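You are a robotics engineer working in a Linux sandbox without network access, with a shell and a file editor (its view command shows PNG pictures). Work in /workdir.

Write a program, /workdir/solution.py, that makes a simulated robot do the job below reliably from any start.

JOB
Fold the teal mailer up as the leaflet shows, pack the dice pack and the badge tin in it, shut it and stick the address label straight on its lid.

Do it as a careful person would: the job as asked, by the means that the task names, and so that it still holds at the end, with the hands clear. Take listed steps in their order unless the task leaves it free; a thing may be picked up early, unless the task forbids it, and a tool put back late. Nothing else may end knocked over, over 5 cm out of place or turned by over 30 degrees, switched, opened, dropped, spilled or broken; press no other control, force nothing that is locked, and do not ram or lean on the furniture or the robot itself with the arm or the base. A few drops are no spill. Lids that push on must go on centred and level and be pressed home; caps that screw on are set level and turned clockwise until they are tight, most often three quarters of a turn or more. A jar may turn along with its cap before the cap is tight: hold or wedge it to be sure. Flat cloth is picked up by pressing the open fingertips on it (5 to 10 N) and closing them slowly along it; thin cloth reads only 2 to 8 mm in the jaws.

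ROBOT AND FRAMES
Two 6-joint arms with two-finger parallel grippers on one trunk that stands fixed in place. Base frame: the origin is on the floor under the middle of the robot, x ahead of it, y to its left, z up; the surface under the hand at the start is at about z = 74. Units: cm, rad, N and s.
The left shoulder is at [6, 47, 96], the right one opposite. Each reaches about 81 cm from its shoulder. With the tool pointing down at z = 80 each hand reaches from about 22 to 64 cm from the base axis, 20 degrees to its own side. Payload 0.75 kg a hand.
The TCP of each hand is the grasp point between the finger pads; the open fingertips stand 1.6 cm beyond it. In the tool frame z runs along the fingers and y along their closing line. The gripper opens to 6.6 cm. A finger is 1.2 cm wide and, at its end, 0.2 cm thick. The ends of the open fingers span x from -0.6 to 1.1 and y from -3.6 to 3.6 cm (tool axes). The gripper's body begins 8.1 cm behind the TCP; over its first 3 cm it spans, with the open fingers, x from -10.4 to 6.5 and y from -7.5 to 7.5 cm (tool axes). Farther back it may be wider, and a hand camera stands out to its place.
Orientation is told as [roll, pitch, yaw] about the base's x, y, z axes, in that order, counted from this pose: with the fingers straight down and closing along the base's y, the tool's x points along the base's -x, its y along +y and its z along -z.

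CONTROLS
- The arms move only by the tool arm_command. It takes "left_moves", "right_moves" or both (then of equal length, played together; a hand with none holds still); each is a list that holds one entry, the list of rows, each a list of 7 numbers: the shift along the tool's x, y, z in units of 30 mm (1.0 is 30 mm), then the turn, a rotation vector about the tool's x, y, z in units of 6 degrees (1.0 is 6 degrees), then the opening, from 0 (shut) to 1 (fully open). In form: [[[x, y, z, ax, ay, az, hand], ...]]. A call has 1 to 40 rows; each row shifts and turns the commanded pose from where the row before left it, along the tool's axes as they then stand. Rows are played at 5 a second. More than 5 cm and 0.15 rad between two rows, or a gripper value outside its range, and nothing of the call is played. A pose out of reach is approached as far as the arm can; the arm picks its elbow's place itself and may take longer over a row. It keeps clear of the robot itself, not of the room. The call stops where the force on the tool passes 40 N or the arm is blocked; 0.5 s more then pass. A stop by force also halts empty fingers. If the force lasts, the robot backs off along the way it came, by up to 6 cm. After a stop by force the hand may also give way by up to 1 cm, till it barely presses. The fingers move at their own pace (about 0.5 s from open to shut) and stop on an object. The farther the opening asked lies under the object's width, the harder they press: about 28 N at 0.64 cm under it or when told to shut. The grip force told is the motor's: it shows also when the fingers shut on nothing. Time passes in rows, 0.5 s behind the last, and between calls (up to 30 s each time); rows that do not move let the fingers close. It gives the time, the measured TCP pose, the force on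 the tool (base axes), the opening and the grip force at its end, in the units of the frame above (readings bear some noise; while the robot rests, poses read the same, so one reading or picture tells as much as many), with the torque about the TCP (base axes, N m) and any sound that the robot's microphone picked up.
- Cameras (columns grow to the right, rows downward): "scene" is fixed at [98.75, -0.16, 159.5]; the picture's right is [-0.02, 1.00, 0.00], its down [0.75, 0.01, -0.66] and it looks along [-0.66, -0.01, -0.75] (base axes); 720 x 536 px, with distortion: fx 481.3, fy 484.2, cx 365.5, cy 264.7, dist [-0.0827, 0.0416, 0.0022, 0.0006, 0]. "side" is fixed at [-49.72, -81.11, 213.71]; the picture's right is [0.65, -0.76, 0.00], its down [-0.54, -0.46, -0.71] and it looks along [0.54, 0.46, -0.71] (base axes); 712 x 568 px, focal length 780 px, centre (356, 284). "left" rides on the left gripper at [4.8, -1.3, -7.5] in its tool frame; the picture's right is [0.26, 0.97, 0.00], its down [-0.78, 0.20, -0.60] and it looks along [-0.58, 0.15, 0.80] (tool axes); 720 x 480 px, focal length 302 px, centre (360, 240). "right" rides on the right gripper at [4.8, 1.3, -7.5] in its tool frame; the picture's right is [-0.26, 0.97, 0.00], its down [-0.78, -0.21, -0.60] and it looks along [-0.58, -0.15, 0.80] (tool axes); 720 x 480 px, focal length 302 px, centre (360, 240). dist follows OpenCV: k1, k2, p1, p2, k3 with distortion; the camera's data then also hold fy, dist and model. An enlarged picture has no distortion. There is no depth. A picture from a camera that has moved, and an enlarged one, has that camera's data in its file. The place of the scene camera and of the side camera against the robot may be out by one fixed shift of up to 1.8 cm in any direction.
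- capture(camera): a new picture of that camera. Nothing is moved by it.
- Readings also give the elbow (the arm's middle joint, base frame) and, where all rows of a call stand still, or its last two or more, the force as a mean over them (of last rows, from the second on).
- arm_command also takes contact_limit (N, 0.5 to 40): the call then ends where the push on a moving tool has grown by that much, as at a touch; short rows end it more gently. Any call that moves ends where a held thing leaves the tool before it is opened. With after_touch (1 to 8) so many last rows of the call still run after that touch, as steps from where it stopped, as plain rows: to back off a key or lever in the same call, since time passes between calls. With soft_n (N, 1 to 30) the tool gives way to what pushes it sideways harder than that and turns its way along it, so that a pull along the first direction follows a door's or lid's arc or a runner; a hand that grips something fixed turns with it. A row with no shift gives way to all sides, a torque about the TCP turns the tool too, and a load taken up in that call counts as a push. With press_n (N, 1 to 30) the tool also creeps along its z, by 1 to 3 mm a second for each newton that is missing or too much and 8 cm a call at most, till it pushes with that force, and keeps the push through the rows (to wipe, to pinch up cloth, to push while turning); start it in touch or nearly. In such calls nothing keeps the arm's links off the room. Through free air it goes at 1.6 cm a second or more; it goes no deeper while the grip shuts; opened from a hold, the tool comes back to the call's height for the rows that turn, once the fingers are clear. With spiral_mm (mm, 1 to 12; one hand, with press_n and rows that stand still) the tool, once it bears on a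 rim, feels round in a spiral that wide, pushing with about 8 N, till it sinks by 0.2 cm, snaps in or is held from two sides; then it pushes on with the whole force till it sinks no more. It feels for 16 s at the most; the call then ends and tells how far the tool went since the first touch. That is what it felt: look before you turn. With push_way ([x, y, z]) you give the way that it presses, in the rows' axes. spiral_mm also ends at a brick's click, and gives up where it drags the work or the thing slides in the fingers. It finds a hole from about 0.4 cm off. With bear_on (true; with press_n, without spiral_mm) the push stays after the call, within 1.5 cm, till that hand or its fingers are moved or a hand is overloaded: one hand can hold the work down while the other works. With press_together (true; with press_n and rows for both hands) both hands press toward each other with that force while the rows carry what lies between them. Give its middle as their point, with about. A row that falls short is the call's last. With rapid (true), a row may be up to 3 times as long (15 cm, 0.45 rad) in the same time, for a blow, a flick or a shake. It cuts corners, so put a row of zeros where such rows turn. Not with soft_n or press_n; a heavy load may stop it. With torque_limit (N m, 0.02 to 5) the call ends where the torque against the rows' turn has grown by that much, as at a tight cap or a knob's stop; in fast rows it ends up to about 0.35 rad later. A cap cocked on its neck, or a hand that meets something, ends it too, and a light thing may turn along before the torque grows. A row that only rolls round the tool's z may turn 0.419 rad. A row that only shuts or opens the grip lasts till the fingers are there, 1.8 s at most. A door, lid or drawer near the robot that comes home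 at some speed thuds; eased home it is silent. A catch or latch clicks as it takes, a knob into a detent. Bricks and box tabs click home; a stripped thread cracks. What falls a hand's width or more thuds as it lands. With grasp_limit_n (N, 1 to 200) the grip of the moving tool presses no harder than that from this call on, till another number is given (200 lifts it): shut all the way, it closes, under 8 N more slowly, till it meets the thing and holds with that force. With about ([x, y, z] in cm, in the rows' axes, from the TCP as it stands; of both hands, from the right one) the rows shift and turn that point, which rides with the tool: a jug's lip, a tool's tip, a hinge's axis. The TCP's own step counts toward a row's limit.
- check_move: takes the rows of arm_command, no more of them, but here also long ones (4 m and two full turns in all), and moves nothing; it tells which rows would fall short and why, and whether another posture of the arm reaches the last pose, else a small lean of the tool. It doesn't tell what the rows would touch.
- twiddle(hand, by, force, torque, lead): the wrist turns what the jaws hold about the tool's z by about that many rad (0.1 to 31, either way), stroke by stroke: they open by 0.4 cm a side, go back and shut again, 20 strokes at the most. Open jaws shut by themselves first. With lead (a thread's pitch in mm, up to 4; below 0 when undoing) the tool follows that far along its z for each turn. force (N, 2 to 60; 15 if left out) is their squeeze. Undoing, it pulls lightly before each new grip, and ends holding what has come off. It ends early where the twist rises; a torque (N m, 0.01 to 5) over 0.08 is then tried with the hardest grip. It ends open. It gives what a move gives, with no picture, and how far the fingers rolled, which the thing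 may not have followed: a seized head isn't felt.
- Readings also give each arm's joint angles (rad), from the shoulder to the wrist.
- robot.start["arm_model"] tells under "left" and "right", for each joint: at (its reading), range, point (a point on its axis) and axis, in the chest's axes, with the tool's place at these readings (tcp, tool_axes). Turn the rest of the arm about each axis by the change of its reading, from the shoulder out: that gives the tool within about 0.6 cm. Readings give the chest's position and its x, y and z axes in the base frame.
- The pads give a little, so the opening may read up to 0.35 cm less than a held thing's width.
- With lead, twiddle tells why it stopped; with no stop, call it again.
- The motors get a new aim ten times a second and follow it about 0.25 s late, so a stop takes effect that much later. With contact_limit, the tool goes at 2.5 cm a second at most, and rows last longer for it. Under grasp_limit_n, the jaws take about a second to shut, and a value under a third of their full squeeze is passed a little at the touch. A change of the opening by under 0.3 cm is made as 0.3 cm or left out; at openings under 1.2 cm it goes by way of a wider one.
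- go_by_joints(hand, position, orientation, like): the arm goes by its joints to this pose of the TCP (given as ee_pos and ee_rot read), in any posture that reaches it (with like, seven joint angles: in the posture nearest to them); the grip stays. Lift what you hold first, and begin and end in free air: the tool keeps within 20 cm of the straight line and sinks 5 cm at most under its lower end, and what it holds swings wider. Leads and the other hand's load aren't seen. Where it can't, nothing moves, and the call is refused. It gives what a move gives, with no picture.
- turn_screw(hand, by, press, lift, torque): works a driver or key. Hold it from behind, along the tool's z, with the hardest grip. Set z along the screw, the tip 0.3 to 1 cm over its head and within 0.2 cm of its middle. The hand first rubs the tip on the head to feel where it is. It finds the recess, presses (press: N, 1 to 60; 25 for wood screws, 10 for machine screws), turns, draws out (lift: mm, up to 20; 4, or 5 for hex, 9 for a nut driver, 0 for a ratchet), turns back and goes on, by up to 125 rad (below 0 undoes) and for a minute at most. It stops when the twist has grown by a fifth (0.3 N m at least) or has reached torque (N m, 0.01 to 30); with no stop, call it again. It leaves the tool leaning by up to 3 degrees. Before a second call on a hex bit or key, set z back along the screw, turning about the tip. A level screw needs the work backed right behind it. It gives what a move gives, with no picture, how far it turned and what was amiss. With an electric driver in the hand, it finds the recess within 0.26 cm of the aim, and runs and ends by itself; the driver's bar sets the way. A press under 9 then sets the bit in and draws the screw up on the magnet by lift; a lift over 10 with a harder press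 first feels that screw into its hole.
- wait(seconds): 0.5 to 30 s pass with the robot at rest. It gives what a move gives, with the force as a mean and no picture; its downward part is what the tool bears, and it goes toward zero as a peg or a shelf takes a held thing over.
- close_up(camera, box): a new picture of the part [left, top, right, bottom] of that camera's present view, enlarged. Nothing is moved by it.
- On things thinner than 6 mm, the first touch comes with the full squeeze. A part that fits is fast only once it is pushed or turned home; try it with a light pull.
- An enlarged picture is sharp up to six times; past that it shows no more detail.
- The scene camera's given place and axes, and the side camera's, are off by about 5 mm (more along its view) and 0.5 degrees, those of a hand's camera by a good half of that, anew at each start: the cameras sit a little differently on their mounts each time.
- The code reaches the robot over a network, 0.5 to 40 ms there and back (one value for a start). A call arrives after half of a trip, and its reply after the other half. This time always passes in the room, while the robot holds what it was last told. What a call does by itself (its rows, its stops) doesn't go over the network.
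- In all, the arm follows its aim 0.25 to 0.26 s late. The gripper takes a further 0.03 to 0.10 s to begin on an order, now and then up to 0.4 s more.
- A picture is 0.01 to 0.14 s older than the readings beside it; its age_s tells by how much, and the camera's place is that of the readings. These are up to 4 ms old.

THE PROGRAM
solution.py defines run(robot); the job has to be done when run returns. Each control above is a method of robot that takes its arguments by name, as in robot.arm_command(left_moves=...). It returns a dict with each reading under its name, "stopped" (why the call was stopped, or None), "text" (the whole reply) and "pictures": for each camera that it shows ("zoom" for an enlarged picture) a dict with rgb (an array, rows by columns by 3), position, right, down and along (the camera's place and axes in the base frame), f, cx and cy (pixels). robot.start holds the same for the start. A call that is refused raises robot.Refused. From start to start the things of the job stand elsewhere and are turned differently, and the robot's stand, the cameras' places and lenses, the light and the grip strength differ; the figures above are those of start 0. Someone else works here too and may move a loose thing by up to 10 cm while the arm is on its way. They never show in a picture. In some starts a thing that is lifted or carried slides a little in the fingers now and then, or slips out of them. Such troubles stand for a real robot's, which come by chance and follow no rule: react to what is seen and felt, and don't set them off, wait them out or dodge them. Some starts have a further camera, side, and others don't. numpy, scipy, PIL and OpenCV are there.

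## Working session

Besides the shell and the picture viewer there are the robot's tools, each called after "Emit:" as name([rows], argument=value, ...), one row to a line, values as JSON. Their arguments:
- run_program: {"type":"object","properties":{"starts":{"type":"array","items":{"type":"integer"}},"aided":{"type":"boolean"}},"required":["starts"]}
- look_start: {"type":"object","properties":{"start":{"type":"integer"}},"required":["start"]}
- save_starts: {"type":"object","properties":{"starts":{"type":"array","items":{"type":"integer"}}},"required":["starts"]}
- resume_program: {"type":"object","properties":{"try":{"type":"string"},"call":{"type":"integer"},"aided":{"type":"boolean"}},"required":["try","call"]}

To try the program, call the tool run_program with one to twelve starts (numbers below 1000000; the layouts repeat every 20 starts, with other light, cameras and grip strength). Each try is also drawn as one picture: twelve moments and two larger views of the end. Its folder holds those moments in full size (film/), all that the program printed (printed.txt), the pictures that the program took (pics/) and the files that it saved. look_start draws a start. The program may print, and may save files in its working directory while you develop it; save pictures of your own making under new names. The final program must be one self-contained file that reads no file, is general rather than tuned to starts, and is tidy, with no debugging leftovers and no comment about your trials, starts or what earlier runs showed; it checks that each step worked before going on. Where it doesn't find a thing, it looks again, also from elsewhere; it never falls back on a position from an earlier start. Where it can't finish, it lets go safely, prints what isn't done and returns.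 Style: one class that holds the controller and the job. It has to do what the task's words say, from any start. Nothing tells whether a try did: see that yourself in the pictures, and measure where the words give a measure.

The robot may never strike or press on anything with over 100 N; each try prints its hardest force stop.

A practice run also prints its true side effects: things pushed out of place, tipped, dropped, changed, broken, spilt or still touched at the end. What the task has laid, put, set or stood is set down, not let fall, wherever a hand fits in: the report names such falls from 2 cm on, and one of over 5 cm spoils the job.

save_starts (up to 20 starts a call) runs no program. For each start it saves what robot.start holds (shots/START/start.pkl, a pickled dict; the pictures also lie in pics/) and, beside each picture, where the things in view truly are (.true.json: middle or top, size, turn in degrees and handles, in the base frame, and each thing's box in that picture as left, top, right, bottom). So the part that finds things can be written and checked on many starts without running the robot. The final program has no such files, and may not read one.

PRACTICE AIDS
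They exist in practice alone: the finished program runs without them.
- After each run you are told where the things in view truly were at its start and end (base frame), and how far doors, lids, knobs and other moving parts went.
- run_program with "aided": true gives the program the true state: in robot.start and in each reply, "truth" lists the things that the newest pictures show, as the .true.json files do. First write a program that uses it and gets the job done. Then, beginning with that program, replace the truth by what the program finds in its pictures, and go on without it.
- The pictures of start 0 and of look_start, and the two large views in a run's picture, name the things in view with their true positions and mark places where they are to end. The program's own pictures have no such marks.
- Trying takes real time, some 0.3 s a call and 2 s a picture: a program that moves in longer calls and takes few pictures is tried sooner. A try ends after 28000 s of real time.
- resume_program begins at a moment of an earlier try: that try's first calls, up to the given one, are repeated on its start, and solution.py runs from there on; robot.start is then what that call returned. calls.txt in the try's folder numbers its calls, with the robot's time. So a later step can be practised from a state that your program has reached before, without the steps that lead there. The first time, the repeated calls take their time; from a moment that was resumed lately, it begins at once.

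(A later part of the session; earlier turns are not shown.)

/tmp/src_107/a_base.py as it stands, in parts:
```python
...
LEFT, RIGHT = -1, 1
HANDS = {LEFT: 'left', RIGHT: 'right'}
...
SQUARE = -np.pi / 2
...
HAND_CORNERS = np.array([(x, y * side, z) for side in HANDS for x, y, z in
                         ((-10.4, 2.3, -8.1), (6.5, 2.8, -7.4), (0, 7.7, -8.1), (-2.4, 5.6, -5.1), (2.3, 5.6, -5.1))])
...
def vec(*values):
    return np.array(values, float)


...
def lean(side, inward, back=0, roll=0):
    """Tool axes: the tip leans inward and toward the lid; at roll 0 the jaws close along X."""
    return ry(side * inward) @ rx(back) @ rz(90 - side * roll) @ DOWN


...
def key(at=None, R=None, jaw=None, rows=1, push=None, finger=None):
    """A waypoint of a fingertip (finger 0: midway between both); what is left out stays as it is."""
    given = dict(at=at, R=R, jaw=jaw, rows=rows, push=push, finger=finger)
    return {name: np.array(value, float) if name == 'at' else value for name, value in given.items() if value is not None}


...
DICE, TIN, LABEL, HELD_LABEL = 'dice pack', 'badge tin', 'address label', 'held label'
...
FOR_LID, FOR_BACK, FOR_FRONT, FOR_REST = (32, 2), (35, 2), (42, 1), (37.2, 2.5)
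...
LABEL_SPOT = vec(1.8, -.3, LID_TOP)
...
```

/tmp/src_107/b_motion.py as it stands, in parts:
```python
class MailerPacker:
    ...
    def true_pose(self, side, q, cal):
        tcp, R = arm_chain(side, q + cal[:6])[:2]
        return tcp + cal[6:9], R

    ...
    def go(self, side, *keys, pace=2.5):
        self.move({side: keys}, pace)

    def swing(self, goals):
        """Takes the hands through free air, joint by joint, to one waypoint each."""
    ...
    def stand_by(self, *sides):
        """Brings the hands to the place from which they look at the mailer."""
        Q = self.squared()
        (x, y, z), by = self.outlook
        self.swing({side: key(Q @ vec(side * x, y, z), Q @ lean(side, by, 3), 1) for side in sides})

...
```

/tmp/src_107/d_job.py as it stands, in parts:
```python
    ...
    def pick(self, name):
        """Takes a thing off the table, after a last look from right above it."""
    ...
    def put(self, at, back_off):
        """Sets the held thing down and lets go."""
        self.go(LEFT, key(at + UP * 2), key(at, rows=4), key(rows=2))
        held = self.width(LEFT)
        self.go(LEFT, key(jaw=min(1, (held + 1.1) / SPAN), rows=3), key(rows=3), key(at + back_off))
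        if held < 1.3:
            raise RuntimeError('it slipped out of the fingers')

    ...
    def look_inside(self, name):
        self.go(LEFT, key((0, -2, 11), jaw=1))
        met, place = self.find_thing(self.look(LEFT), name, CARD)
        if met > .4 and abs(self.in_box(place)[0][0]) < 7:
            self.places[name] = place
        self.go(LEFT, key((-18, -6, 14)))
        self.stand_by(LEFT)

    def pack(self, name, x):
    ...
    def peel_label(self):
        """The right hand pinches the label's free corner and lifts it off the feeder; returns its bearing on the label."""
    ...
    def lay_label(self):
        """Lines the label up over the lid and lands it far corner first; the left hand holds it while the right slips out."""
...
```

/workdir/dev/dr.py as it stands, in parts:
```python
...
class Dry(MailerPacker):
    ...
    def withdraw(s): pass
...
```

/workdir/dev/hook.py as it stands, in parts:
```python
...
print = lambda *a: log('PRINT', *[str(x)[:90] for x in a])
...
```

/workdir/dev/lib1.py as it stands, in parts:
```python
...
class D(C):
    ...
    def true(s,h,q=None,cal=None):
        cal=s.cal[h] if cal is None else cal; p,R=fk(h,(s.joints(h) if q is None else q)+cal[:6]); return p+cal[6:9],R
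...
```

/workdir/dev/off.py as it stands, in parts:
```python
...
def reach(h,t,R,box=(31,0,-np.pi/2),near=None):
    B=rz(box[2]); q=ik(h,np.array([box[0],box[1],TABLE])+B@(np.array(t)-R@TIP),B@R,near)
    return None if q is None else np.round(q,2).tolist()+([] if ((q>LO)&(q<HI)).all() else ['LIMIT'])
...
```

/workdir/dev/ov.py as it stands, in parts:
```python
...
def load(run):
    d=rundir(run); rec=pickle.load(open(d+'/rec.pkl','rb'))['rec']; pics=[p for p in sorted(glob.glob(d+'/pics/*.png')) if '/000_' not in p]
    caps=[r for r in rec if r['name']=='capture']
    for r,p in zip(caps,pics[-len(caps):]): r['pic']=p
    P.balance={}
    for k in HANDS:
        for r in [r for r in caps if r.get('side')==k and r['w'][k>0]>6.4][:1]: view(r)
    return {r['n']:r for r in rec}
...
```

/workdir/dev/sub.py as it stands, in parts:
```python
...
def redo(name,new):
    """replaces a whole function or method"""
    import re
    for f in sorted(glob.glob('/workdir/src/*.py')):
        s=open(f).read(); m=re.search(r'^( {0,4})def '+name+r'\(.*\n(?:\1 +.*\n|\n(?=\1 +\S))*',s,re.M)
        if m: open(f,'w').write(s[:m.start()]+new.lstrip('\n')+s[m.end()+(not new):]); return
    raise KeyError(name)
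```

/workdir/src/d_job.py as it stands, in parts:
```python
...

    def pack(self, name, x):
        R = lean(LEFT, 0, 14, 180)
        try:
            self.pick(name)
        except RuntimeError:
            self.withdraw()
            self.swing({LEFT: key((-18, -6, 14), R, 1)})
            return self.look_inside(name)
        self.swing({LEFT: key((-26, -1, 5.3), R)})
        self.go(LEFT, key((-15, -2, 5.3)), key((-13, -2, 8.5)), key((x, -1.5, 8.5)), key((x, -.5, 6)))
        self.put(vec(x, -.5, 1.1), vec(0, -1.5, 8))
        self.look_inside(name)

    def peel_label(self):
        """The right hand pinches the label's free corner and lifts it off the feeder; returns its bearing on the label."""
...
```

```bash
cd /workdir && cat src/c_vision.py
```

```text
    # Seeing

    def lens(self, side, cal):
        """Place and axes of a hand's camera in its tool frame."""
        axes = np.array([[-.256 * side, .9667, 0], [-.775, -.205 * side, -.597], [-.577, -.153 * side, .802]]).T
        return vec(4.81, 1.28 * side, -7.53) + cal[9:12], turn(cal[12:15]) @ Rotation.from_matrix(axes).as_matrix()

    def camera(self, side, q, cal):
        tcp, R = self.true_pose(side, q, cal)
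        eye, axes = self.lens(side, cal)
        return tcp + R @ eye, R @ axes

    def look(self, side):
        rgb = self.call('capture', camera=HANDS[side])['pictures'][HANDS[side]]['rgb']
        return self.make_view(side, self.joints(side), rgb)

    def make_view(self, side, q, rgb):
        """A hand's picture, its colours balanced on the grey fingers, with where it is teal and where the robot hides the view."""
        fingers = np.zeros(rgb.shape[:2], np.uint8)
        for finger in (-1, 1):
            corners = project((FINGER_CORNERS + [0, self.width(side) / 2, 0]) * [1, finger, 1], *self.lens(side, self.cal[side]))[0]
            cv2.fillConvexPoly(fingers, cv2.convexHull(corners.astype(np.int32)), 1)
        if side not in self.balance:
            grey = np.median(rgb[fingers > 0], 0) + 1
            self.balance[side] = np.clip(FINGER_HUE * grey[1] / grey, .8, 1.25).astype(np.float32)
        image = cv2.GaussianBlur(rgb * self.balance[side], (0, 0), .6)
        cyan = (image[..., 1] + image[..., 2]) / 2
        tealness = (cyan - image[..., 0]) / (cyan + 12)
        dark = ((image.max(2) < 88) & (tealness < .25) & (tealness > -.3)).astype(np.uint8)
        dark = cv2.morphologyEx(dark, cv2.MORPH_OPEN, np.ones((11, 11))) | fingers
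        dark[[0, -1]] = dark[:, [0, -1]] = 1
        eye, axes = self.camera(side, q, self.cal[side])
        return dict(side=side, q=q, eye=eye, axes=axes, image=image, teal=np.clip((tealness - .12) / .3, 0, 1),
                    hidden=cv2.dilate(dark, np.ones((7, 7))).astype(np.float32))

    def card_frames(self, pose, folds):
        origin, B = box_frame(pose)
        turns, shifts = panel_frames(folds)
        return B @ turns, origin + shifts @ B.T

    def card_depths(self, view, pixels, turns, shifts):
        """For each pixel and panel, how far off the panel lies there; endless where it is missed."""
        eyes = np.einsum('pji,pj->pi', turns, view['eye'] - shifts)
        ways = (rays(pixels, view['axes']) @ turns).transpose(1, 0, 2)
        far = (CARD / 2 - eyes[:, 2]) / (ways[..., 2] + 1e-9)
        return np.where((panel_at(eyes + ways * far[..., None]) == np.arange(len(NAMES))) & (far > 0), far, np.inf)

    def card_edges(self, view, pose, folds, reach):
        """Seeks the card's edges that should show in a view, reach cm around where the model has them.

        Returns the edge points in the flat blank, their panels, the pixels found with their normals,
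        and for each point whether it was found.
        """
        turns, shifts = self.card_frames(pose, folds)
        eye, axes = view['eye'], view['axes']
        eyes = np.einsum('pji,pj->pi', turns, eye - shifts)
        flat = RIM + UP * CARD * (eyes[RIM_PANEL, 2:] > CARD / 2)
        R = turns[RIM_PANEL]
        points = np.einsum('nij,nj->ni', R, flat) + shifts[RIM_PANEL]
        outward = np.einsum('nij,nj->ni', R, RIM_NORMAL)
        pixels, depth = project(points, eye, axes)
        normals = across(pixels, project(points + np.cross(R[:, :, 2], outward) * .05, eye, axes)[0])
        normals *= np.sign(((project(points + outward * .05, eye, axes)[0] - pixels) * normals).sum(1))[:, None]
        to_eye = (eye - points) / np.linalg.norm(eye - points, axis=1)[:, None]

        def other_card(pixels):
            depths = self.card_depths(view, pixels, turns, shifts)
            return np.where(np.arange(len(NAMES)) != RIM_PANEL[:, None], depths, np.inf).min(1)

        cut_shows = RIM_CUT & (CARD * FOCAL / depth * (outward * to_eye).sum(1) > 2)
        beyond = np.where(RIM_CUT, 3, .45 * FOCAL / depth)[:, None]
        shows = (other_card(pixels) > depth - .4) & (cut_shows | np.isinf(other_card(pixels + beyond * normals)))
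        shows &= RIM_CUT | np.isinf(self.card_depths(view, pixels + beyond * normals, turns, shifts).min(1))
        shows &= (depth > 4) & (np.abs((R[:, :, 2] * to_eye).sum(1)) > .2) & (sample(view['hidden'], pixels, 1.) < .1)
        shows &= ~np.isin(RIM_PANEL, [NAMES.index(name) for name in self.locked if 'ear' in name or 'inner' in name])
        found, fall = find_edges(view['teal'], pixels[shows], normals[shows], reach * FOCAL / depth[shows], view['hidden'])
        return flat[shows], RIM_PANEL[shows], found, normals[shows], fall > .35

    def misfit(self, edges, frames, eye, axes):
        """How far the found edges lie from the model's, in cm."""
        flat, panel, found, normals, seen = edges
        pixels, depth = project(np.einsum('nij,nj->ni', frames[0][panel], flat) + frames[1][panel], eye, axes)
        return (((pixels - found) * normals).sum(1) * depth / FOCAL)[seen]

    def fit_card(self, views, pose, folds, free, reaches=(1.5, 1.5, .9, .5, .3, .2)):
        """Fits the mailer's pose and the free creases to the views: the pose, the folds and what was found."""
        start = x = np.r_[pose, [folds[name] for name in free]]
        spread = np.r_[2, 2, .1, [15.] * len(free)]

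        def state(x):
            return x[:3], {**folds, **dict(zip(free, x[3:]))}

        for reach in reaches:
            edges = [self.card_edges(view, *state(x), reach) for view in views]

            def residuals(x):
                frames = self.card_frames(*state(x))
                misfits = [self.misfit(e, frames, view['eye'], view['axes']) for e, view in zip(edges, views)]
                return np.r_[soften(np.concatenate(misfits), reach / 3) * 4, (x - start) / spread]

            x = least_squares(residuals, x, x_scale=spread, max_nfev=8).x
        return *state(x), np.concatenate([e[4] for e in edges])

    def outline_error(self, views, pose, folds):
        """The share of the teal, the leaflet's apart, on which the views and the model disagree."""
        frames, wrong, teal = self.card_frames(pose, folds), 0, 1
        for view in views:
            pixels = GRID[sample(view['hidden'], GRID) < .1]
            covered = np.isfinite(self.card_depths(view, pixels, *frames).min(1))
            ways = rays(pixels, view['axes'])
            ahead = view['eye'] + ways * (LEAFLET[0] - view['eye'][0]) / np.maximum(ways[:, :1], 1e-3)
            seen = (sample(view['teal'], pixels) > .5) & (covered | (np.abs(ahead - LEAFLET) > (1, 38, 17)).any(1))
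            wrong += (covered != seen).sum()
            teal += seen.sum()
        return wrong / teal

    def search_card(self, views):
        """The mailer's rough pose, wherever it may lie."""
        def error(pose):
            return self.outline_error(views, pose, self.folds)

        starts = [self.box + [x, y, a] for x in (-7, 0, 7) for y in (-8, 0, 8) for a in (-.5, 0, .5)]
        ends = []
        for pose in sorted(starts, key=error)[:3]:
            for step in (3, 3, 3, 2, 2, 1, 1, .5, .5):
                for axis in np.diag([1, 1, .05]) * step:
                    pose = min((pose, pose - axis, pose + axis), key=error)
            ends.append(pose)
        return min(ends, key=error)

    def scan_folds(self, views, scan):
        """The folds that fit the views best, with the creases in scan tried over their ranges (from, to)."""
        moved = []
        for i, name in enumerate(NAMES[1:], 1):
            if name in scan or NAMES.index(PANELS[name][0]) in moved:
                moved.append(i)

        def score(folds):
            edges = [self.card_edges(view, self.box, folds, .25) for view in views]
            found = sum((np.where(e[4], 1, -1.5) * np.isin(e[1], moved)).sum() for e in edges)
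            return found - 300 * self.outline_error(views, self.box, folds)

        ends = []
        starts = [{name: low + share * (high - low) for name, (low, high) in scan.items()} for share in (0, .55) if len(scan) > 1]
        for start in [{}] + starts:
            folds = {**self.folds, **start}
            for name, (low, high) in scan.items():
                folds = max(({**folds, name: float(angle)} for angle in range(low, high + 1, 4)), key=score)
            ends.append(folds)
        return max(ends, key=score)

    def survey(self, scan=None):
        """Looks with both hands and updates the mailer's pose and its creases.

        The creases in scan are sought over their whole range (from, to), the others near where they were.
        """
        views = [self.look(side) for side in HANDS]
        scan = scan or {}
        free = [name for name, angle in self.folds.items() if name in scan or abs(angle) > 5 and name not in self.locked]
        for lost in (False, True):
            if lost:
                self.box = self.search_card(views)
            self.box = self.fit_card(views, self.box, self.folds, [], (1.5, 1.5, .8, .4))[0]
            self.folds = self.scan_folds(views, scan)
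            self.box, self.folds, found = self.fit_card(views, self.box, self.folds, free, (.8, .5, .3, .2))
            self.mismatch = self.outline_error(views, self.box, self.folds)
            if found.sum() > 40 and found.mean() > .6 and self.mismatch < .55:
                return
        raise RuntimeError('the mailer does not look as expected')

    def free_edges(self, view, pose):
        """The flat blank's edges in a view whose camera is not well known yet."""
        view = dict(view)
        frames = self.card_frames(pose, self.folds)
        for reach in (2.5, 2.5, 1.8, 1.2, .7, .45, .3, .2):
            edges = self.card_edges(view, pose, self.folds, reach)

            def residuals(x):
                misfit = self.misfit(edges, frames, view['eye'] + x[:3], turn(x[3:]) @ view['axes'])
                return np.r_[soften(misfit, reach / 5) * 16, x[:3] * .3, x[3:] * 3]

            x = least_squares(residuals, np.zeros(6), x_scale=[1] * 3 + [.05] * 3, max_nfev=8).x
            view['eye'], view['axes'] = view['eye'] + x[:3], turn(x[3:]) @ view['axes']
        return self.card_edges(view, pose, self.folds, .2)

    def finger_edges(self, view, reach):
        """The outline of the open fingers, which ties the camera to the fingertips."""
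        lens = self.lens(view['side'], self.cal[view['side']])
        pixels = project(FINGER_RIM, *lens)[0]
        normals = across(pixels, project(FINGER_RIM + FINGER_WAY * .01, *lens)[0])
        found, fall = find_edges(view['image'].max(2), pixels, normals, np.full(len(pixels), reach), 0 * view['hidden'])
        return found, normals * (fall > 20)[:, None]

    def fit_arms(self, sightings):
        """Fits both arms' calibration and the blank's pose in each set of views; tells how well they agree."""
        spread = np.r_[CAL_SPREAD, CAL_SPREAD, [5, 5, .2] * len(sightings)]
        poses = np.concatenate([pose for pose, _ in sightings])
        x, mean = np.r_[self.cal[LEFT], self.cal[RIGHT], poses], np.r_[CAL_MEAN, CAL_MEAN, poses]
        for reach in (16, 8, 3):
            fingers = [[self.finger_edges(view, reach) for view in views] for _, views in sightings]

            def residuals(x):
                cal, misfits = {LEFT: x[:15], RIGHT: x[15:30]}, []
                for (_, views), outlines, pose in zip(sightings, fingers, x[30:].reshape(-1, 3)):
                    frames = self.card_frames(pose, self.folds)
                    for view, (found, normals) in zip(views, outlines):
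                        side = view['side']
                        misfits.append(self.misfit(view['edges'], frames, *self.camera(side, view['q'], cal[side])) * 15)
                        misfits.append(((project(FINGER_RIM, *self.lens(side, cal[side]))[0] - found) * normals).sum(1))
                return np.r_[soften(np.concatenate(misfits), reach / 3) * .3, (x - mean) / spread]

            fit = least_squares(residuals, x, x_scale=spread, max_nfev=15)
            x = fit.x
            self.cal, self.box = {LEFT: x[:15], RIGHT: x[15:30]}, x[-3:]
        return (np.abs(fit.fun) < .3).mean()

    def calibrate(self, outlooks):
        """Looks at the flat blank from several sides and calibrates the arms on it."""
        views = []
        middle, axes = self.in_box((self.box[0], self.box[1] / 2, SQUARE))
        for (x, y, z), by, azimuth, roll in outlooks:
            self.swing({side: key(middle + axes @ vec(side * x, y, z), axes @ tilt(side, by, azimuth, roll), 1)
                        for side in HANDS})
            views += [self.look(side) for side in HANDS]
        pose = self.search_card(views[:6])
        for view in views:
            view['edges'] = self.free_edges(view, pose)
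        before, sightings = self.cal, self.sightings + [(pose, views)]
        if sum(view['edges'][4].sum() for view in views) < 300 or self.fit_arms(sightings) < .7:
            self.cal, self.box = before, pose
            raise RuntimeError('the pictures of the flat mailer do not agree')
        self.sightings = sightings
        self.stand_by(*HANDS)

    def find_thing(self, view, name, floor):
        """Fits a thing's outline to the blobs of its colour: how much of it is met, and its place."""
        eye, axes, shape = view['eye'], view['axes'], SHAPES[name] + UP * floor
        best, height = (0, None), TABLE + shape[:, 2].max()
        extent = cv2.contourArea(cv2.convexHull(shape[:, :2].astype(np.float32)))
        for mask in colour_masks(view['image'], name):
            mask = cv2.morphologyEx(mask.astype(np.uint8), cv2.MORPH_CLOSE, np.ones((3, 3)))
            for contour in cv2.findContours(mask, cv2.RETR_EXTERNAL, cv2.CHAIN_APPROX_NONE)[0]:
                pixels = contour[::max(1, len(contour) // 120), 0].astype(float)
                ways = rays(pixels, axes)
                if len(pixels) < 40 or ways[:, 2].max() > -.2:
                    continue
                flat = (eye + ways * ((height - eye[2]) / ways[:, 2:]))[:, :2].astype(np.float32)
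                middle, _, angle = cv2.minAreaRect(flat)
                if not (.25 < cv2.contourArea(cv2.convexHull(flat)) / extent < 2.5 and 15 < middle[0] < 78):
                    continue

                def misfit(place):
                    origin, B = box_frame(place)
                    corners, depth = project(origin + shape @ B.T, eye, axes)
                    corners = corners[cv2.convexHull(corners.astype(np.float32), returnPoints=False)[:, 0]]
                    normals = -across(corners, np.roll(corners, -1, 0))
                    outside = (pixels @ normals.T - (corners * normals).sum(1)).max(1) + .5
                    return outside * depth.mean() / FOCAL, cv2.arcLength(corners.astype(np.float32), True)

                for quarter in TURNS[name]:
                    start = place = vec(*middle, np.radians(angle + quarter))
                    for scale in (.4, .12):
                        place = least_squares(lambda x: np.r_[soften(misfit(x)[0], scale), (x - start) * .05],
                                              place, x_scale=[1, 1, .3], max_nfev=10).x
                    off, around = misfit(place)
                    met = np.exp(-(off / .25) ** 2).mean() * min(1, cv2.arcLength(contour, True) / around)
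                    if met > best[0]:
                        best = met, place
        return best
```

```bash
cd /workdir && dev/rd 107_start70 296 332 L | cut -c1-120; sed -n '300,310p' runs/107_start70/calls.txt | cut -c1-200; ls runs/107_start70/pics | wc -l
```

```text
296 swing 809 | L w6.57 F -16 2 1 @ -35.7 25.8 11.7 e -0.0 0.2 0.1
297 pick 810 | L w6.57 F 2 -1 4 @ -35.7 25.7 7.8 e -0.0 0.1 0.3
299 pick 815 | L w0.00 F -12 2 4 @ -34.9 27.6 0.9 e -0.1 0.4 0.1
300 jump 815 | L w0.00 F 1 -1 2 @ -34.9 27.4 0.8 e -0.0 -0.2 -0.1
301 jump 816 | L w0.00 F 3 0 2 @ -34.9 27.4 0.8 e -0.0 -0.2 -0.1
302 withdraw 820 | L w1.30 F 1 0 -7 @ -35.4 25.8 16.8 e -0.5 -1.9 15.9
303 withdraw 823 | L w1.30 F 10 -1 -4 @ -35.4 25.8 17.0 e -0.5 -1.8 16.1
304 jump 825 | L w1.30 F 9 -7 2 @ -22.9 -5.8 24.6 e 12.0 -33.4 23.7
305 jump 827 | L w1.30 F 9 -7 1 @ -22.9 -5.8 24.6 e -0.1 -0.0 0.0
306 swing 835 | L w6.57 F 1 -2 5 @ -18.1 -5.9 14.1 e -0.1 0.1 0.1
307 swing 836 | L w6.57 F 0 -1 5 @ -18.0 -5.8 13.9 e 0.0 0.2 -0.1
308 look_inside 838 | L w6.57 F -6 12 -0 @ -0.2 -2.3 10.9 e -0.2 -0.3 -0.1
310 look_inside 841 | L w6.57 F 6 -8 -2 @ -17.8 -6.1 13.9 e 0.2 -0.1 -0.1
311 swing 847 | L w6.57 F 9 -6 -2 @ -14.8 -7.3 16.0 e 0.0 0.0 -0.0
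314 swing 851 | L w6.57 F -16 4 -1 @ -36.0 22.0 13.3 e -0.3 0.0 0.3
316 swing 854 | L w6.57 F -26 5 -3 @ -35.0 28.4 13.1 e -0.3 0.0 0.1
318 swing 863 | L w6.57 F 26 -2 -2 @ -35.0 30.7 11.3 e -0.0 -0.0 0.1
319 swing 864 | L w6.57 F 23 -3 -3 @ -35.1 30.7 11.2 e -0.1 -0.0 0.0
320 pick 864 | L w6.57 F 2 -0 3 @ -35.1 30.8 7.2 e -0.1 -0.0 0.1
322 pick 868 | L w3.58 F -3 0 3 @ -34.0 33.4 0.9 e 0.0 -0.1 0.1
323 pick 869 | L w3.58 F 2 -0 -7 @ -34.0 33.4 5.4 e -0.0 -0.0 0.2
324 swing 878 | L w3.58 F 15 -5 -7 @ -25.7 16.4 5.6 e 0.3 17.4 0.3
325 swing 885 | L w3.58 F 9 -5 -7 @ -26.0 -1.0 5.3 e 0.0 0.0 -0.0
326 pack 888 | L w3.58 F -7 11 2 @ -3.5 -0.7 6.0 e -0.2 -0.2 -0.0
327 put 890 | L w3.58 F -8 11 14 @ -3.4 -0.6 1.6 e -0.1 -0.1 0.5
328 put 893 | L w4.68 F 0 -0 -8 @ -3.3 -2.0 9.2 e -0.0 -0.0 0.1
329 look_inside 894 | L w6.59 F -7 14 1 @ -0.0 -1.9 10.9 e -0.0 0.1 -0.1
331 look_inside 896 | L w6.59 F 7 -10 -1 @ -17.9 -6.0 13.9 e 0.1 0.0 -0.1
332 swing 902 | L w6.59 F 10 -6 -2 @ -15.0 -7.4 16.0 e -0.1 -0.0 -0.0
300 815.4 s go_by_joints
301 816.2 s go_by_joints
302 819.7 s arm_command
303 823.0 s arm_command
304 825.2 s go_by_joints
305 826.8 s go_by_joints
306 835.4 s arm_command
307 836.1 s arm_command
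308 838.2 s arm_command
309 838.2 s capture
310 840.6 s arm_command
218
```

```bash
cd /workdir && ls runs/107_start64/pics | head -8; python3 - <<'E'
import cv2,numpy as np,glob
ims=[]
for s in range(64,72):
    f=sorted(glob.glob(f'runs/107_start{s}/pics/*_right.png'))
    im=cv2.imread(f[1]); ims.append(cv2.resize(im[200:480,160:720][::-1,::-1],None,fx=1.0,fy=1.0))
cv2.imwrite('v/a.png',np.vstack([np.hstack(ims[i:i+2]) for i in range(0,8,2)]))
E
grep -h "held thing" runs/0[6-9]*/log.txt runs/1*/log.txt | sed 's/^[0-9]* STOP//; s/row [0-9]*//; s/[0-9.]* s//' | awk '{print $NF}' | sort | uniq -c
```

```text
000_left.json
000_left.png
000_right.json
000_right.png
000_scene.json
000_scene.png
000_side.json
000_side.png
      1 commanded
     14 hut_lid<next_step<shut
      7 one
      4 phut_lid<_shut<_run_code
     35 phut_lid<next_step<shut
      1 phut_lid<shut<_run_code
      3 roll_side<lock_side<_run_code
      7 shut_lid<shut<<module>
```

View /workdir/v/a.png

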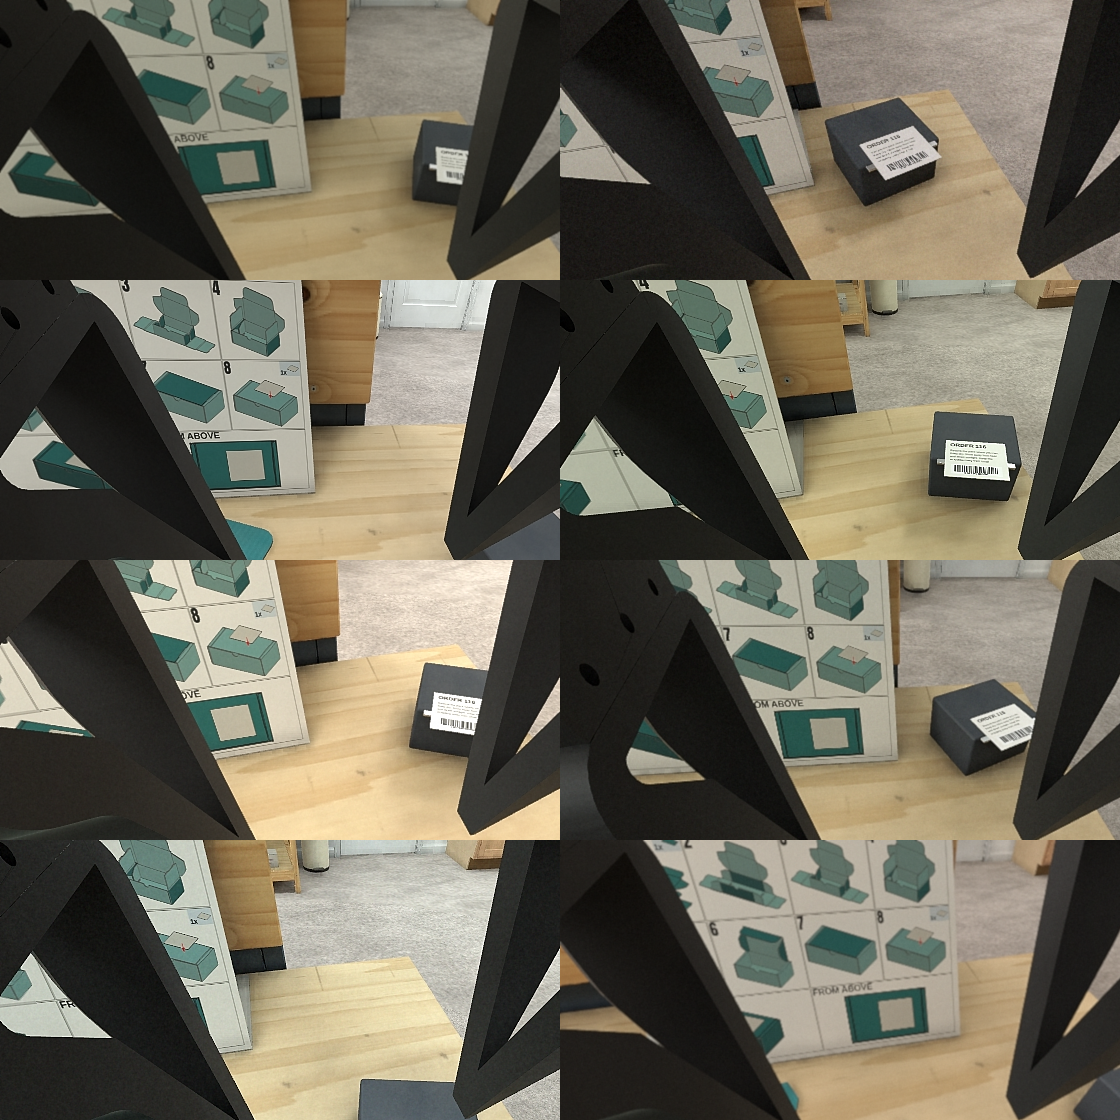

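```bash
cd /workdir && grep -h "PRINT Trying" runs/06[58]*/log.txt runs/075*/log.txt runs/08[06]*/log.txt runs/098*/log.txt runs/107*/log.txt | cut -c1-75 | sed 's/row [0-9]*//' | sort | uniq -c; python3 - <<'E'
import glob,pickle,numpy as np
for d in sorted(glob.glob('runs/*_start*')):
    if d[5:8] not in('068','075','080','086','098','107'): continue
    try: rec=pickle.load(open(d+'/rec.pkl','rb'))['rec']
    except: continue
    w=[(r['where'].split('<')[0],r['w'][0]) for r in rec if r['where'].split('<')[0] in('pick','put') and r['name']=='arm_command' and r['w'][0]<5]
    print(d[5:],' '.join('%s%.2f'%(a[1],b) for a,b in w))
E
```

```text
      2 PRINT Trying again: the arm stopped: stopped in  (left hand): the for
      4 PRINT Trying again: the arm stopped: stopped in  (left hand): the forc
      1 PRINT Trying again: the arm stopped: stopped in  (left hand): the held
      1 PRINT Trying again: the arm stopped: stopped in  (right hand): the fo
      1 PRINT Trying again: the badge tin is not to be seen
      1 PRINT Trying again: the dice pack was missed
      2 PRINT Trying again: the left hand cannot reach [-12.4  17.9   3. ]
      1 PRINT Trying again: the left hand cannot reach [-12.5  17.7   3.1]
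      1 PRINT Trying again: the left hand cannot reach [-12.6  17.5   3.2]
      6 PRINT Trying again: the left hand cannot reach [-12.8  17.9   9.3]
      1 PRINT Trying again: the left hand cannot reach [-14.8  19.3   2.6]
      1 PRINT Trying again: the left hand cannot reach [-15.3  19.5   8.1]
      7 PRINT Trying again: the mailer does not look as expected
      1 PRINT Trying again: the right hand cannot reach [ 3.8 -3.7  4.9]
      1 PRINT Trying again: the right hand cannot reach [ 3.8 -3.8  4.9]
      2 PRINT Trying again: the right hand cannot reach [ 3.9 -3.8  7.1]
      1 PRINT Trying again: the right hand cannot reach [ 5.2 13.7 23.3]
      1 PRINT Trying again: the right hand cannot reach [ 5.2 13.8 23.2]
      1 PRINT Trying again: the right hand cannot reach [ 5.2 13.9 23.2]
      1 PRINT Trying again: the right hand cannot reach [ 5.2 14.1 23. ]
      1 PRINT Trying again: the right hand cannot reach [ 5.2 14.1 23.1]
068_start10 i4.57 i4.57 u4.57 i3.59 i3.59 u3.58 u4.69
068_start11 i3.60 i3.60 u3.60 u4.69 i4.52 i4.52 u4.52
068_start12 i4.54 i4.54 u4.51 i3.58 i3.58 u3.58 u4.67
068_start13 i4.56 i4.56 u4.56 i3.58 i3.58 u3.58 u4.68
068_start14 i4.58 i4.58 u4.58 i3.57 i3.57 u3.57 u4.69
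068_start15 i4.56 i4.56 u4.56 i4.56 i4.56 u4.56 i3.60 i3.60 u3.57 u4.69
068_start16 
068_start9 i4.53 i4.53 u4.53 i3.57 i3.57 u3.57 u4.68
075_start17 i4.54 i4.54 u4.54 i3.60 i3.60 u3.60 u4.70
075_start18 i0.00 i3.58 i3.58 u3.58 u4.70 i4.53 i4.53 u4.53 i3.58 i3.58 u3.58 u4.70
075_start19 i4.52 i4.52 u4.52 i3.60 i3.60 u3.60 u4.69
075_start20 i4.51 i4.51 u4.51 i3.59 i3.59 u3.59 u4.69
075_start24 i4.56 i4.56 u4.56 i3.56 i3.56 u3.56 u4.68
075_start25 
075_start3 i4.56 i4.56 u4.52 i3.58 i3.58 u3.58 u4.67
075_start31 i3.58 i3.58 u3.58 u4.67 i4.51 i4.51 u4.51 i4.54 i4.54 u4.54 i3.58 i3.58 u3.58 u4.69
080_start40 i4.56 i4.56 u4.56 i3.57 i3.57 u3.57 u4.68
080_start41 i4.56 i4.56 u4.56 i4.59 i4.59 u4.59 i3.61 i3.61 u3.61 u4.70
080_start42 i4.59 i4.59 u4.59 i3.60 i3.60 u3.60 u4.71
080_start44 i4.54 i4.54 u4.54 i3.58 i3.58 u3.58 u4.70
080_start45 i4.54 i4.54 u4.54 i3.58 i3.58 u3.58 u4.67
080_start46 i4.54 i4.54 u4.54 i3.58 i3.58 u3.58 u4.67
080_start47 i4.60 i4.60 u4.60 i3.61 i3.61 u3.59 u4.69
080_start59 i4.52 i4.52 u4.52 i3.58 i3.58 u3.58 u4.68
086_start43 
086_start48 i4.58 i4.58 u4.58 i3.60 i3.60 u3.60 u4.70
086_start49 i4.56 i4.56 u4.56 i3.58 i3.58 u3.58 u4.68
086_start50 i4.58 i4.58 u4.58 i3.57 i3.57 u3.57 u4.68
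086_start51 i3.56 i3.56 u3.56 u4.68 i4.54 i4.54 u4.54 i4.54 i4.54 u4.54 i3.56 i3.56 u3.56 u4.68
086_start52 i4.56 i4.56 u4.54 i3.57 i3.57 u3.57 u4.68
086_start53 i4.56 i4.56 u4.52 i3.58 i3.58 u3.58 u4.68
086_start54 i4.57 i4.57 u4.57 i3.59 i3.62 u3.59 u4.67
098_start55 i4.56 i4.56 u4.52 i4.56 i4.56 u4.56 i3.59 i3.59 u3.59 u4.67
098_start56 i4.54 i4.54 u4.54 i3.61 i3.61 u3.61 u4.70
098_start57 i4.54 i4.54 u4.54 i3.58 i3.58 u3.58 u4.71
098_start58 i3.56 i3.56 u3.56 u4.69
098_start60 i4.55 i4.55 u4.55 i3.59 i3.59 u3.59 u4.68
098_start61 i4.55 i4.55 u4.55 i0.00 i4.55 i4.55 u4.55 i3.56 i3.56 u3.56 u4.69
098_start62 i4.58 i4.58 u4.58 i3.58 i3.58 u3.58 u4.67
098_start63 i4.54 i4.54 u4.54 i3.58 i3.58 u3.58 u4.68
107_start64 i4.55 i4.55 u4.55 i3.59 i3.59 u3.59 u4.69
107_start65 i4.56 i4.56 u4.56 i3.60 i3.60 u3.60 u4.69
107_start66 i4.55 i4.55 u4.55 i3.58 i3.58 u3.58 u4.68
107_start67 i4.56 i4.56 u4.56 i3.57 i3.57 u3.57 u4.67
107_start68 i4.57 i4.57 u4.57 i3.56 i3.56 u3.56 u4.68
107_start69 i4.52 i4.52 u4.52 i3.60 i3.60 u3.60 u4.70
107_start70 i4.56 i4.56 u4.56 i0.00 i3.58 i3.58 u3.58 u4.68
107_start71 i3.58 i3.58 u3.58 u4.70 i4.54 i4.54 u4.54 i4.54 i4.54 u4.54 i3.58 i3.58 u3.58 u4.70
```

```bash
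cd /workdir && python3 - <<'E'
import sys; sys.path.insert(0,'dev'); from sub import *
redo('pack','''    def pack(self, name, x):
        """Carries a thing low to the mailer and sets it down inside; one that got lost may have landed there too."""
        R = lean(LEFT, 0, 14, 180)
        try:
            self.pick(name)
            self.swing({LEFT: key((-26, -1, 5.3), R)})
            self.go(LEFT, key((-15, -2, 5.3)), key((-13, -2, 8.5)), key((x, -1.5, 8.5)), key((x, -.5, 6)))
            self.put(vec(x, -.5, 1.1), vec(0, -1.5, 8))
        except RuntimeError as trouble:
            print('Trying again:', trouble)
            self.withdraw()
            self.swing({LEFT: key((-18, -6, 14), R, 1)})
        self.look_inside(name)
''')
E
cat dev/dr.py | head -70; python3 - <<'E'
import json,glob,numpy as np
for s in range(20):
    T={}
    for f in glob.glob(f'/workdir/shots/{s}/pics/*.true.json'):
        d=json.load(open(f)); d=d if isinstance(d,list) else d.get('things',d)
        for t in d: T[t['name']]=t
    print(s,*[(np.round(T[n]['centre'][:2]).astype(int).tolist(),int(T[n]['yaw'])) if n in T else None for n in('teal mailer','dice pack','badge tin','address label')])
E
```

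```text
# dry run of the final program with perfect perception: joint limits and clearances.  dr.py layout|all [lim] [first last]
import os,sys,glob,json,inspect
from scipy.spatial import cKDTree
SRC=''.join(open(f).read() for f in sorted(glob.glob('/workdir/src/*.py'))); exec(SRC); SRC=SRC.split('\n')
LY,LW=float(os.environ.get('LY',0)),float(os.environ.get('LW',50))
LIM=float(sys.argv[2]) if len(sys.argv)>2 else .5
def _box(x,y,z,d=.8):
    g=np.stack(np.meshgrid(*[np.linspace(a,b,max(2,int(abs(b-a)/d)+1)) for a,b in(x,y,z)],indexing='ij'),-1); m=np.ones(g.shape[:3],bool); m[1:-1,1:-1,1:-1]=0; return g[m]
FING=np.vstack([_box((-.18-.33*e,.8+.22*e),(.06*e,.25+.3*e),(1.6-d,1.6-d),.8) for d in np.arange(1.2,9.7,.6) for e in[min(d,6.7)]])
BODY={s:dict(rail=_box((-1.8,1.8),(-7.5,7.5),(-10.8,-8.1)),body=_box((-3,3),(-3,3),(-23,-10.8),1.5),cam=_box((2,6.5),(1.28*s-1.5,1.28*s+1.5),(-10.5,-7.4)),big=np.vstack([_box((-10.4,-6),(-2.3,2.3),(-13,-8.1)),_box((-6,-2),(-2,2),(-14,-11))])) for s in HANDS}
def pts(s,g): F=FING+[0,g*3.3,0]; return dict(fing=np.vstack([F,F*[1,-1,1]]),**BODY[s])
from scipy.ndimage import distance_transform_edt
DT=[distance_transform_edt(CHART!=i).astype(np.float32)/20 for i in range(len(NAMES))]
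def short(n): return ''.join(w[0] for w in n.split()) if ' ' in n else n
BUSY=dict(raise_back='left wing,lid,tuck,back,left back ear,right back ear,right wing',set_back='zz' if os.environ.get('BACK') else 'left wing,lid,tuck,back,right wing',raise_front='front,left front ear',set_front='front',fold_ear='ear',take_side='wall',pry_side='wall',raise_side='wall',crease_side='wall',roll_side='wall',carry='',fold_wing='wing',crease_tuck='tuck',shut_lid='lid,tuck,wing')
AFTER=dict(set_back={'back':89},raise_back={'back':70},raise_front={'front':18,'left front ear':20})
class R_:
    Refused=KeyError
    start={h+k:v for h in HANDS.values() for k,v in(('_ee_pos',[30,0,100]),('_ee_rot',[0,0,0]),('_width',6.),('_joint angles',[0]*7))}
class Dry(MailerPacker):
    def call(s,name,**k): return dict(stopped=None,text='')
    def joints(s,side): return s.aim.get(side,np.zeros(6))
    def width(s,side):
        st=[f.function for f in inspect.stack(0)]
        return 4. if 'pick' in st or 'put' in st else .8
    def strain(s,side): return 30
    def clutter(s,spot): s.look_over(LEFT,spot,18); return spot!=SPARE_SPOTS[int(os.environ.get('SPOT',0))]
    def park(s):
        for side in HANDS: s.aim[side]=arm_joints(side,vec(32,-26*side,101),DOWN); s.push[side]=np.zeros(3); s.jaw[side]=1
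    def withdraw(s): pass
    def look(s,side): return None
    def search_card(s,v): return s.L['teal mailer'].copy()
    def free_edges(s,v,p): return [0,0,0,0,np.ones(99)]
    def look(s,side): return {}
    def fit_arms(s,si): s.box=s.box if len(si)>1 else s.L['teal mailer'].copy(); return 1
    def survey(s,scan=None): pass
    def squash(s,end,x,r): s.go(LEFT,key(on_wall(end,x,158,r)[0]))
    def find_thing(s,v,name,floor):
        st=[f.function for f in inspect.stack(0)]
        if 'look_inside' in st: return 1,s.box.copy()
        if 'see_label' in st: return 1,s.box+[*(box_frame(s.box)[1]@LABEL_SPOT)[:2],0]
        return 1,s.places.get(name,s.L[name]).copy()
    def insist(s,step,done,scan=None,tries=4):
        if done(): return
        if 'tuck' in (scan or {}): step()
        if 'back' in (scan or {}): step(); s.folds['back']=float(os.environ.get('BACK',64)); step(); step(); s.folds.update(back=float(os.environ.get('B2',89)),lid=float(os.environ.get('LID',0))); return
        step(); n=getattr(step,'__name__',''); s.folds.update(AFTER.get(n,{})); s.clicked=True
        for k,v in (scan or {}).items():
            if 'outer' in k and v==(0,40): s.folds[k]=12
        if not done(): print('NOT DONE',n,scan)
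    def play(s,steps):
        st=[f for f in inspect.stack(0) if f.function not in('play','move','go','swing','<lambda>','<dictcomp>','<listcomp>')]; names=[f.function for f in st]
        busy=[BUSY[n] for n in names if n in BUSY]; busy=busy[0].split(',') if busy and 'stand_by' not in names and 'pin' not in names and 'steady' not in names else []
        o,B=box_frame(s.box); turns,shifts=panel_frames(s.folds); n=max(map(len,steps.values())); best={}
        def note(k,v,i):
            if v<best.get(k,(LIM,))[0]: best[k]=(round(float(v),1),i)
        fo,FB=box_frame(s.L[LABEL])
        for i in list(range(0,n,2))+[n-1]:
            W={}
            for side in HANDS:
                q,g=steps[side][min(i,len(steps[side])-1)][:2] if side in steps else (s.aim[side],s.jaw[side]); p,R=s.tool(side,q); W[side]={k:P@R.T+p for k,P in pts(side,g).items()}
                if side not in steps: continue
                h=HANDS[side][0]
                for k,P in W[side].items():
                    m=.4 if k=='fing' else 0
                    note(f'{h}.{k}/table',P[:,2].min()+m,i); X=P@B.T+o
                    note(f'{h}.{k}/platform',np.hypot(np.maximum(X[:,0]-18,0),np.maximum(X[:,2]-83.3,0)).min(),i)
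                    note(f'{h}.{k}/leaflet',np.maximum((59.6+.575*(X[:,2]-74)-X[:,0])*.866,abs(X[:,1]-s.L['teal mailer'][1]*.7-LY)-LW).min(),i)
                    note(f'{h}.{k}/feeder',np.linalg.norm(np.maximum(abs((X-fo)@FB-[0,4.8,3.75])-[6,5.9,3.75],0),axis=1).min(),i)
                    if not {'pick','put','pack','move_aside'}&set(names):
0 ([32, -8], -61) ([35, 45], 44) ([58, 35], 121) ([46, -41], -125)
1 ([33, -4], -124) ([53, 37], 18) ([54, 28], 176) ([40, -47], -75)
2 ([26, 2], -92) ([53, 45], 52) ([38, 33], 99) ([46, -44], -101)
3 ([28, 1], -72) ([57, 46], -69) ([43, 44], -7) ([39, -39], -59)
4 ([29, -1], -97) ([25, 28], 49) ([40, 40], -103) ([56, -47], -110)
5 ([30, 9], -57) ([64, 30], 175) ([62, 37], 10) ([57, -33], -76)
6 ([32, -1], -113) ([42, 34], 9) ([57, 33], -35) ([38, -50], -79)
7 ([31, 11], -105) ([63, 47], 8) ([39, 38], -76) ([55, -39], -109)
8 ([32, -7], -72) ([41, 38], 121) ([61, 35], 97) ([54, -46], -117)
9 ([27, 6], -69) ([59, 34], 150) ([48, 33], -176) ([58, -43], -69)
10 ([29, -1], -55) ([65, 37], -30) ([55, 41], 92) ([35, -33], -106)
11 ([34, -10], -67) ([42, 28], -16) ([57, 22], 125) ([33, -58], -80)
12 ([26, 0], -101) ([37, 44], 9) ([56, 44], 43) ([54, -39], -98)
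13 ([30, 3], -116) ([38, 40], 93) ([64, 35], 91) ([43, -33], -124)
14 ([33, 2], -103) ([40, 39], -36) ([49, 39], -11) ([35, -36], -88)
15 ([32, -5], -112) ([36, 32], 113) ([56, 29], 66) ([41, -42], -119)
16 ([33, 7], -95) ([36, 43], -21) ([61, 44], -141) ([37, -42], -81)
17 ([28, -2], -76) ([39, 37], 100) ([62, 32], 169) ([45, -49], -107)
18 ([32, -11], -100) ([51, 23], 133) ([57, 34], -117) ([45, -55], -116)
19 ([26, 2], -94) ([57, 48], 98) ([33, 38], -72) ([34, -36], -107)
```

```bash
cd /workdir && cat > dev/reach.py <<'E'
import glob,sys
exec(''.join(open(f).read() for f in sorted(glob.glob('/workdir/src/*.py'))))
class R_:
    Refused=KeyError
    start={h+k:v for h in HANDS.values() for k,v in(('_ee_pos',[30,0,100]),('_ee_rot',[0,0,0]),('_width',6.),('_joint angles',[0]*7))}
class D(MailerPacker):
    gap=99; low=99
    def call(s,name,**k): return dict(stopped=None,text='')
    def joints(s,side): return s.aim.get(side,np.zeros(6))
    def width(s,side): return 4.
    def look(s,side): return {}
    def find_thing(s,v,name,floor): return 1,s.P.copy()
    def see_label(s,name,h): return LABEL_SPOT.copy(),np.eye(3)
    def play(s,steps):
        for side,p in steps.items():
            for q,jaw,push,f in p:
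                tcp,R=s.true_pose(side,q,s.cal[side]); x,_,z=(tcp+HAND_CORNERS@R.T).T
                s.gap=min(s.gap,np.maximum(x-18,z-83.3).min()); s.low=min(s.low,abs(q[4]))
            s.aim[side],s.jaw[side],s.push[side],s.finger[side]=p[-1]
def fresh():
    d=D(R_); d.box=vec(*FOR_REST,SQUARE); d.stand_by(*HANDS); d.gap=d.low=99; return d
if sys.argv[1]=='label':
    for y in (-30,-38,-46,-54,-62):
        row=[]
        for x in (30,33,38,46,54,59,62):
            c=''
            for yaw in (-130,-120,-105,-90,-75,-60,-50):
                d=fresh(); d.P=vec(x,y,np.radians(yaw)); d.places[LABEL]=d.P
                try: d.lay_label(); c+='g' if d.gap<.5 else 's' if d.low<.08 else '.'
                except RuntimeError as e: c+='X' if 'reach' in str(e) else '?'
            row.append(c)
        print(y,*row)
else:
    for y in (18,24,30,38,46,54,60):
        row=[]
        for x in (21,25,30,40,50,60,66,70,74):
            c=''
            for name,yaw in [(TIN,0)]+[(DICE,a) for a in (0,45,90,135)]:
                d=fresh(); d.P=vec(x,y,np.radians(yaw)); d.places[name]=d.P
                try: d.pick(name); c+='g' if d.gap<.5 else 's' if d.low<.08 else '.'
                except RuntimeError as e: c+='X' if 'reach' in str(e) else '?'
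            row.append(c)
        print(y,*row)
E
(time python3 dev/reach.py label) > /tmp/r1 2>&1 & (time python3 dev/reach.py things) > /tmp/r2 2>&1; wait; cat /tmp/r1 /tmp/r2; nproc
```

```text
-30 gg..... gg..... ....... ....... ....... ....... .......
-38 gg..... ggg.... ....... ....... ....... ....... ......X
-46 gg..... ggg.... ....... ....... ....... ......X ......X
-54 gg..... ggg.... ....... ....... ......X .....XX .....XX
-62 gggg... ggg.... ....... ....... .....XX .....XX ....XXX

real	1m17.115s
user	1m15.589s
sys	0m0.078s
18 ..ggg ..... ..... ..... ..... ..... ..... ..XX. ?????
24 ..ggg ..... ..... ..... ..... ..... ..... ..... ..XXX
30 ..ggg ..... ..... ..... ..... ..... ..... ..... ..XX.
38 ..ggg ..... ..... ..... ..... ..... ..... ..... ...X.
46 ..ggg ..... ..... ..... ..... ..... ..... ..... ...X.
54 ..ggg ..... ..... ..... ..... ..... ..... ..... ...X.
60 ..ggg ..... ..... ..... ..... ..... ..... ..... ...X.

real	2m50.918s
user	2m48.282s
sys	0m0.131s
2
```

```bash
cd /workdir && cat > /tmp/r3.py <<'E'
import sys; sys.argv=['','none']
src=open('/workdir/dev/reach.py').read().split("if sys.argv[1]")[0]; exec(src)
for y in (-34,-45,-56):
  for x in (32,34,36):
    row=[]
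    for yaw in (-125,-115,-105):
        d=fresh(); d.P=vec(x,y,np.radians(yaw)); d.places[LABEL]=d.P
        d.seek=lambda side,name: d.P
        b=d.peel_label(); g=d.gap
        d=fresh(); d.P=vec(x,y,np.radians(yaw)); d.places[LABEL]=d.P; d.lay_label()
        row.append('b%d %.1f/%.1f'%(b,g,d.gap))
    print(x,y,*row,sep='  ')
E
python3 /tmp/r3.py; python3 - <<'E'
import json,glob,numpy as np
for s in range(20):
    T={}
    for f in glob.glob(f'/workdir/shots/{s}/pics/*.true.json'):
        d=json.load(open(f)); d=d if isinstance(d,list) else d.get('things',d)
        for t in d: T[t['name']]=t
    l=T['address label']; a=np.radians(l['yaw']); c=np.array(l['centre'][:2])+4.8*np.array([-np.sin(a),np.cos(a)]); m=np.array(T['teal mailer']['centre'][:2])
    print(s,np.round(c,1),int(l['yaw']),'rel mailer',np.round(c-m,1),'r',round(np.hypot(*(c-[6,-47])),1))
E
```

```text
32  -34  b-6 -1.2/-1.2  b-6 0.4/0.4  b9 0.0/0.0
34  -34  b-6 0.6/0.6  b0 1.4/1.4  b12 1.4/1.4
36  -34  b-6 2.4/2.4  b6 2.3/2.3  b15 2.8/2.8
32  -45  b-6 -1.2/-1.2  b-6 0.4/0.4  b9 0.0/0.0
34  -45  b9 -0.9/-0.9  b15 -0.3/-0.3  b15 1.0/1.0
36  -45  b12 0.6/0.6  b15 1.4/1.4  b15 2.8/2.8
32  -56  b-6 -1.2/-1.2  b-6 0.4/0.4  b9 0.0/0.0
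34  -56  b9 -0.9/-0.9  b15 -0.3/-0.3  b15 1.0/1.0
36  -56  b15 0.4/0.4  b15 1.4/1.4  b15 2.8/2.8
0 [ 50.1 -44.2] -125 rel mailer [ 18.6 -36.6] r 44.2
1 [ 45.1 -45.8] -75 rel mailer [ 12.1 -41.9] r 39.2
2 [ 51.  -44.7] -101 rel mailer [ 25.2 -46.5] r 45.1
3 [ 42.7 -36.5] -59 rel mailer [ 14.2 -37.6] r 38.2
4 [ 60.1 -49. ] -110 rel mailer [ 31.5 -47.9] r 54.1
5 [ 62.  -31.9] -76 rel mailer [ 32.1 -40.5] r 57.9
6 [ 42.2 -48.6] -79 rel mailer [ 10.  -47.4] r 36.2
7 [ 59.6 -40.2] -109 rel mailer [ 28.2 -51.6] r 54.1
8 [ 57.8 -47.8] -117 rel mailer [ 25.4 -41. ] r 51.8
9 [ 62.9 -41.2] -69 rel mailer [ 36.2 -46.7] r 57.2
10 [ 39.5 -34.6] -106 rel mailer [ 10.5 -33.4] r 35.7
11 [ 37.7 -57.5] -80 rel mailer [  3.9 -47.1] r 33.4
12 [ 58.3 -40. ] -98 rel mailer [ 32.4 -39.8] r 52.7
13 [ 47.  -35.6] -124 rel mailer [ 17.1 -38.4] r 42.5
14 [ 39.4 -36.2] -88 rel mailer [  6.8 -37.9] r 35.1
15 [ 45.2 -43.9] -119 rel mailer [ 13.4 -38.8] r 39.3
16 [ 41.9 -41.3] -81 rel mailer [  8.5 -48. ] r 36.4
17 [ 49.8 -50. ] -107 rel mailer [ 22.1 -48. ] r 43.9
18 [ 49.2 -57.5] -116 rel mailer [ 17.3 -46.7] r 44.5
19 [ 38.9 -37.5] -107 rel mailer [ 12.6 -39.1] r 34.2
```

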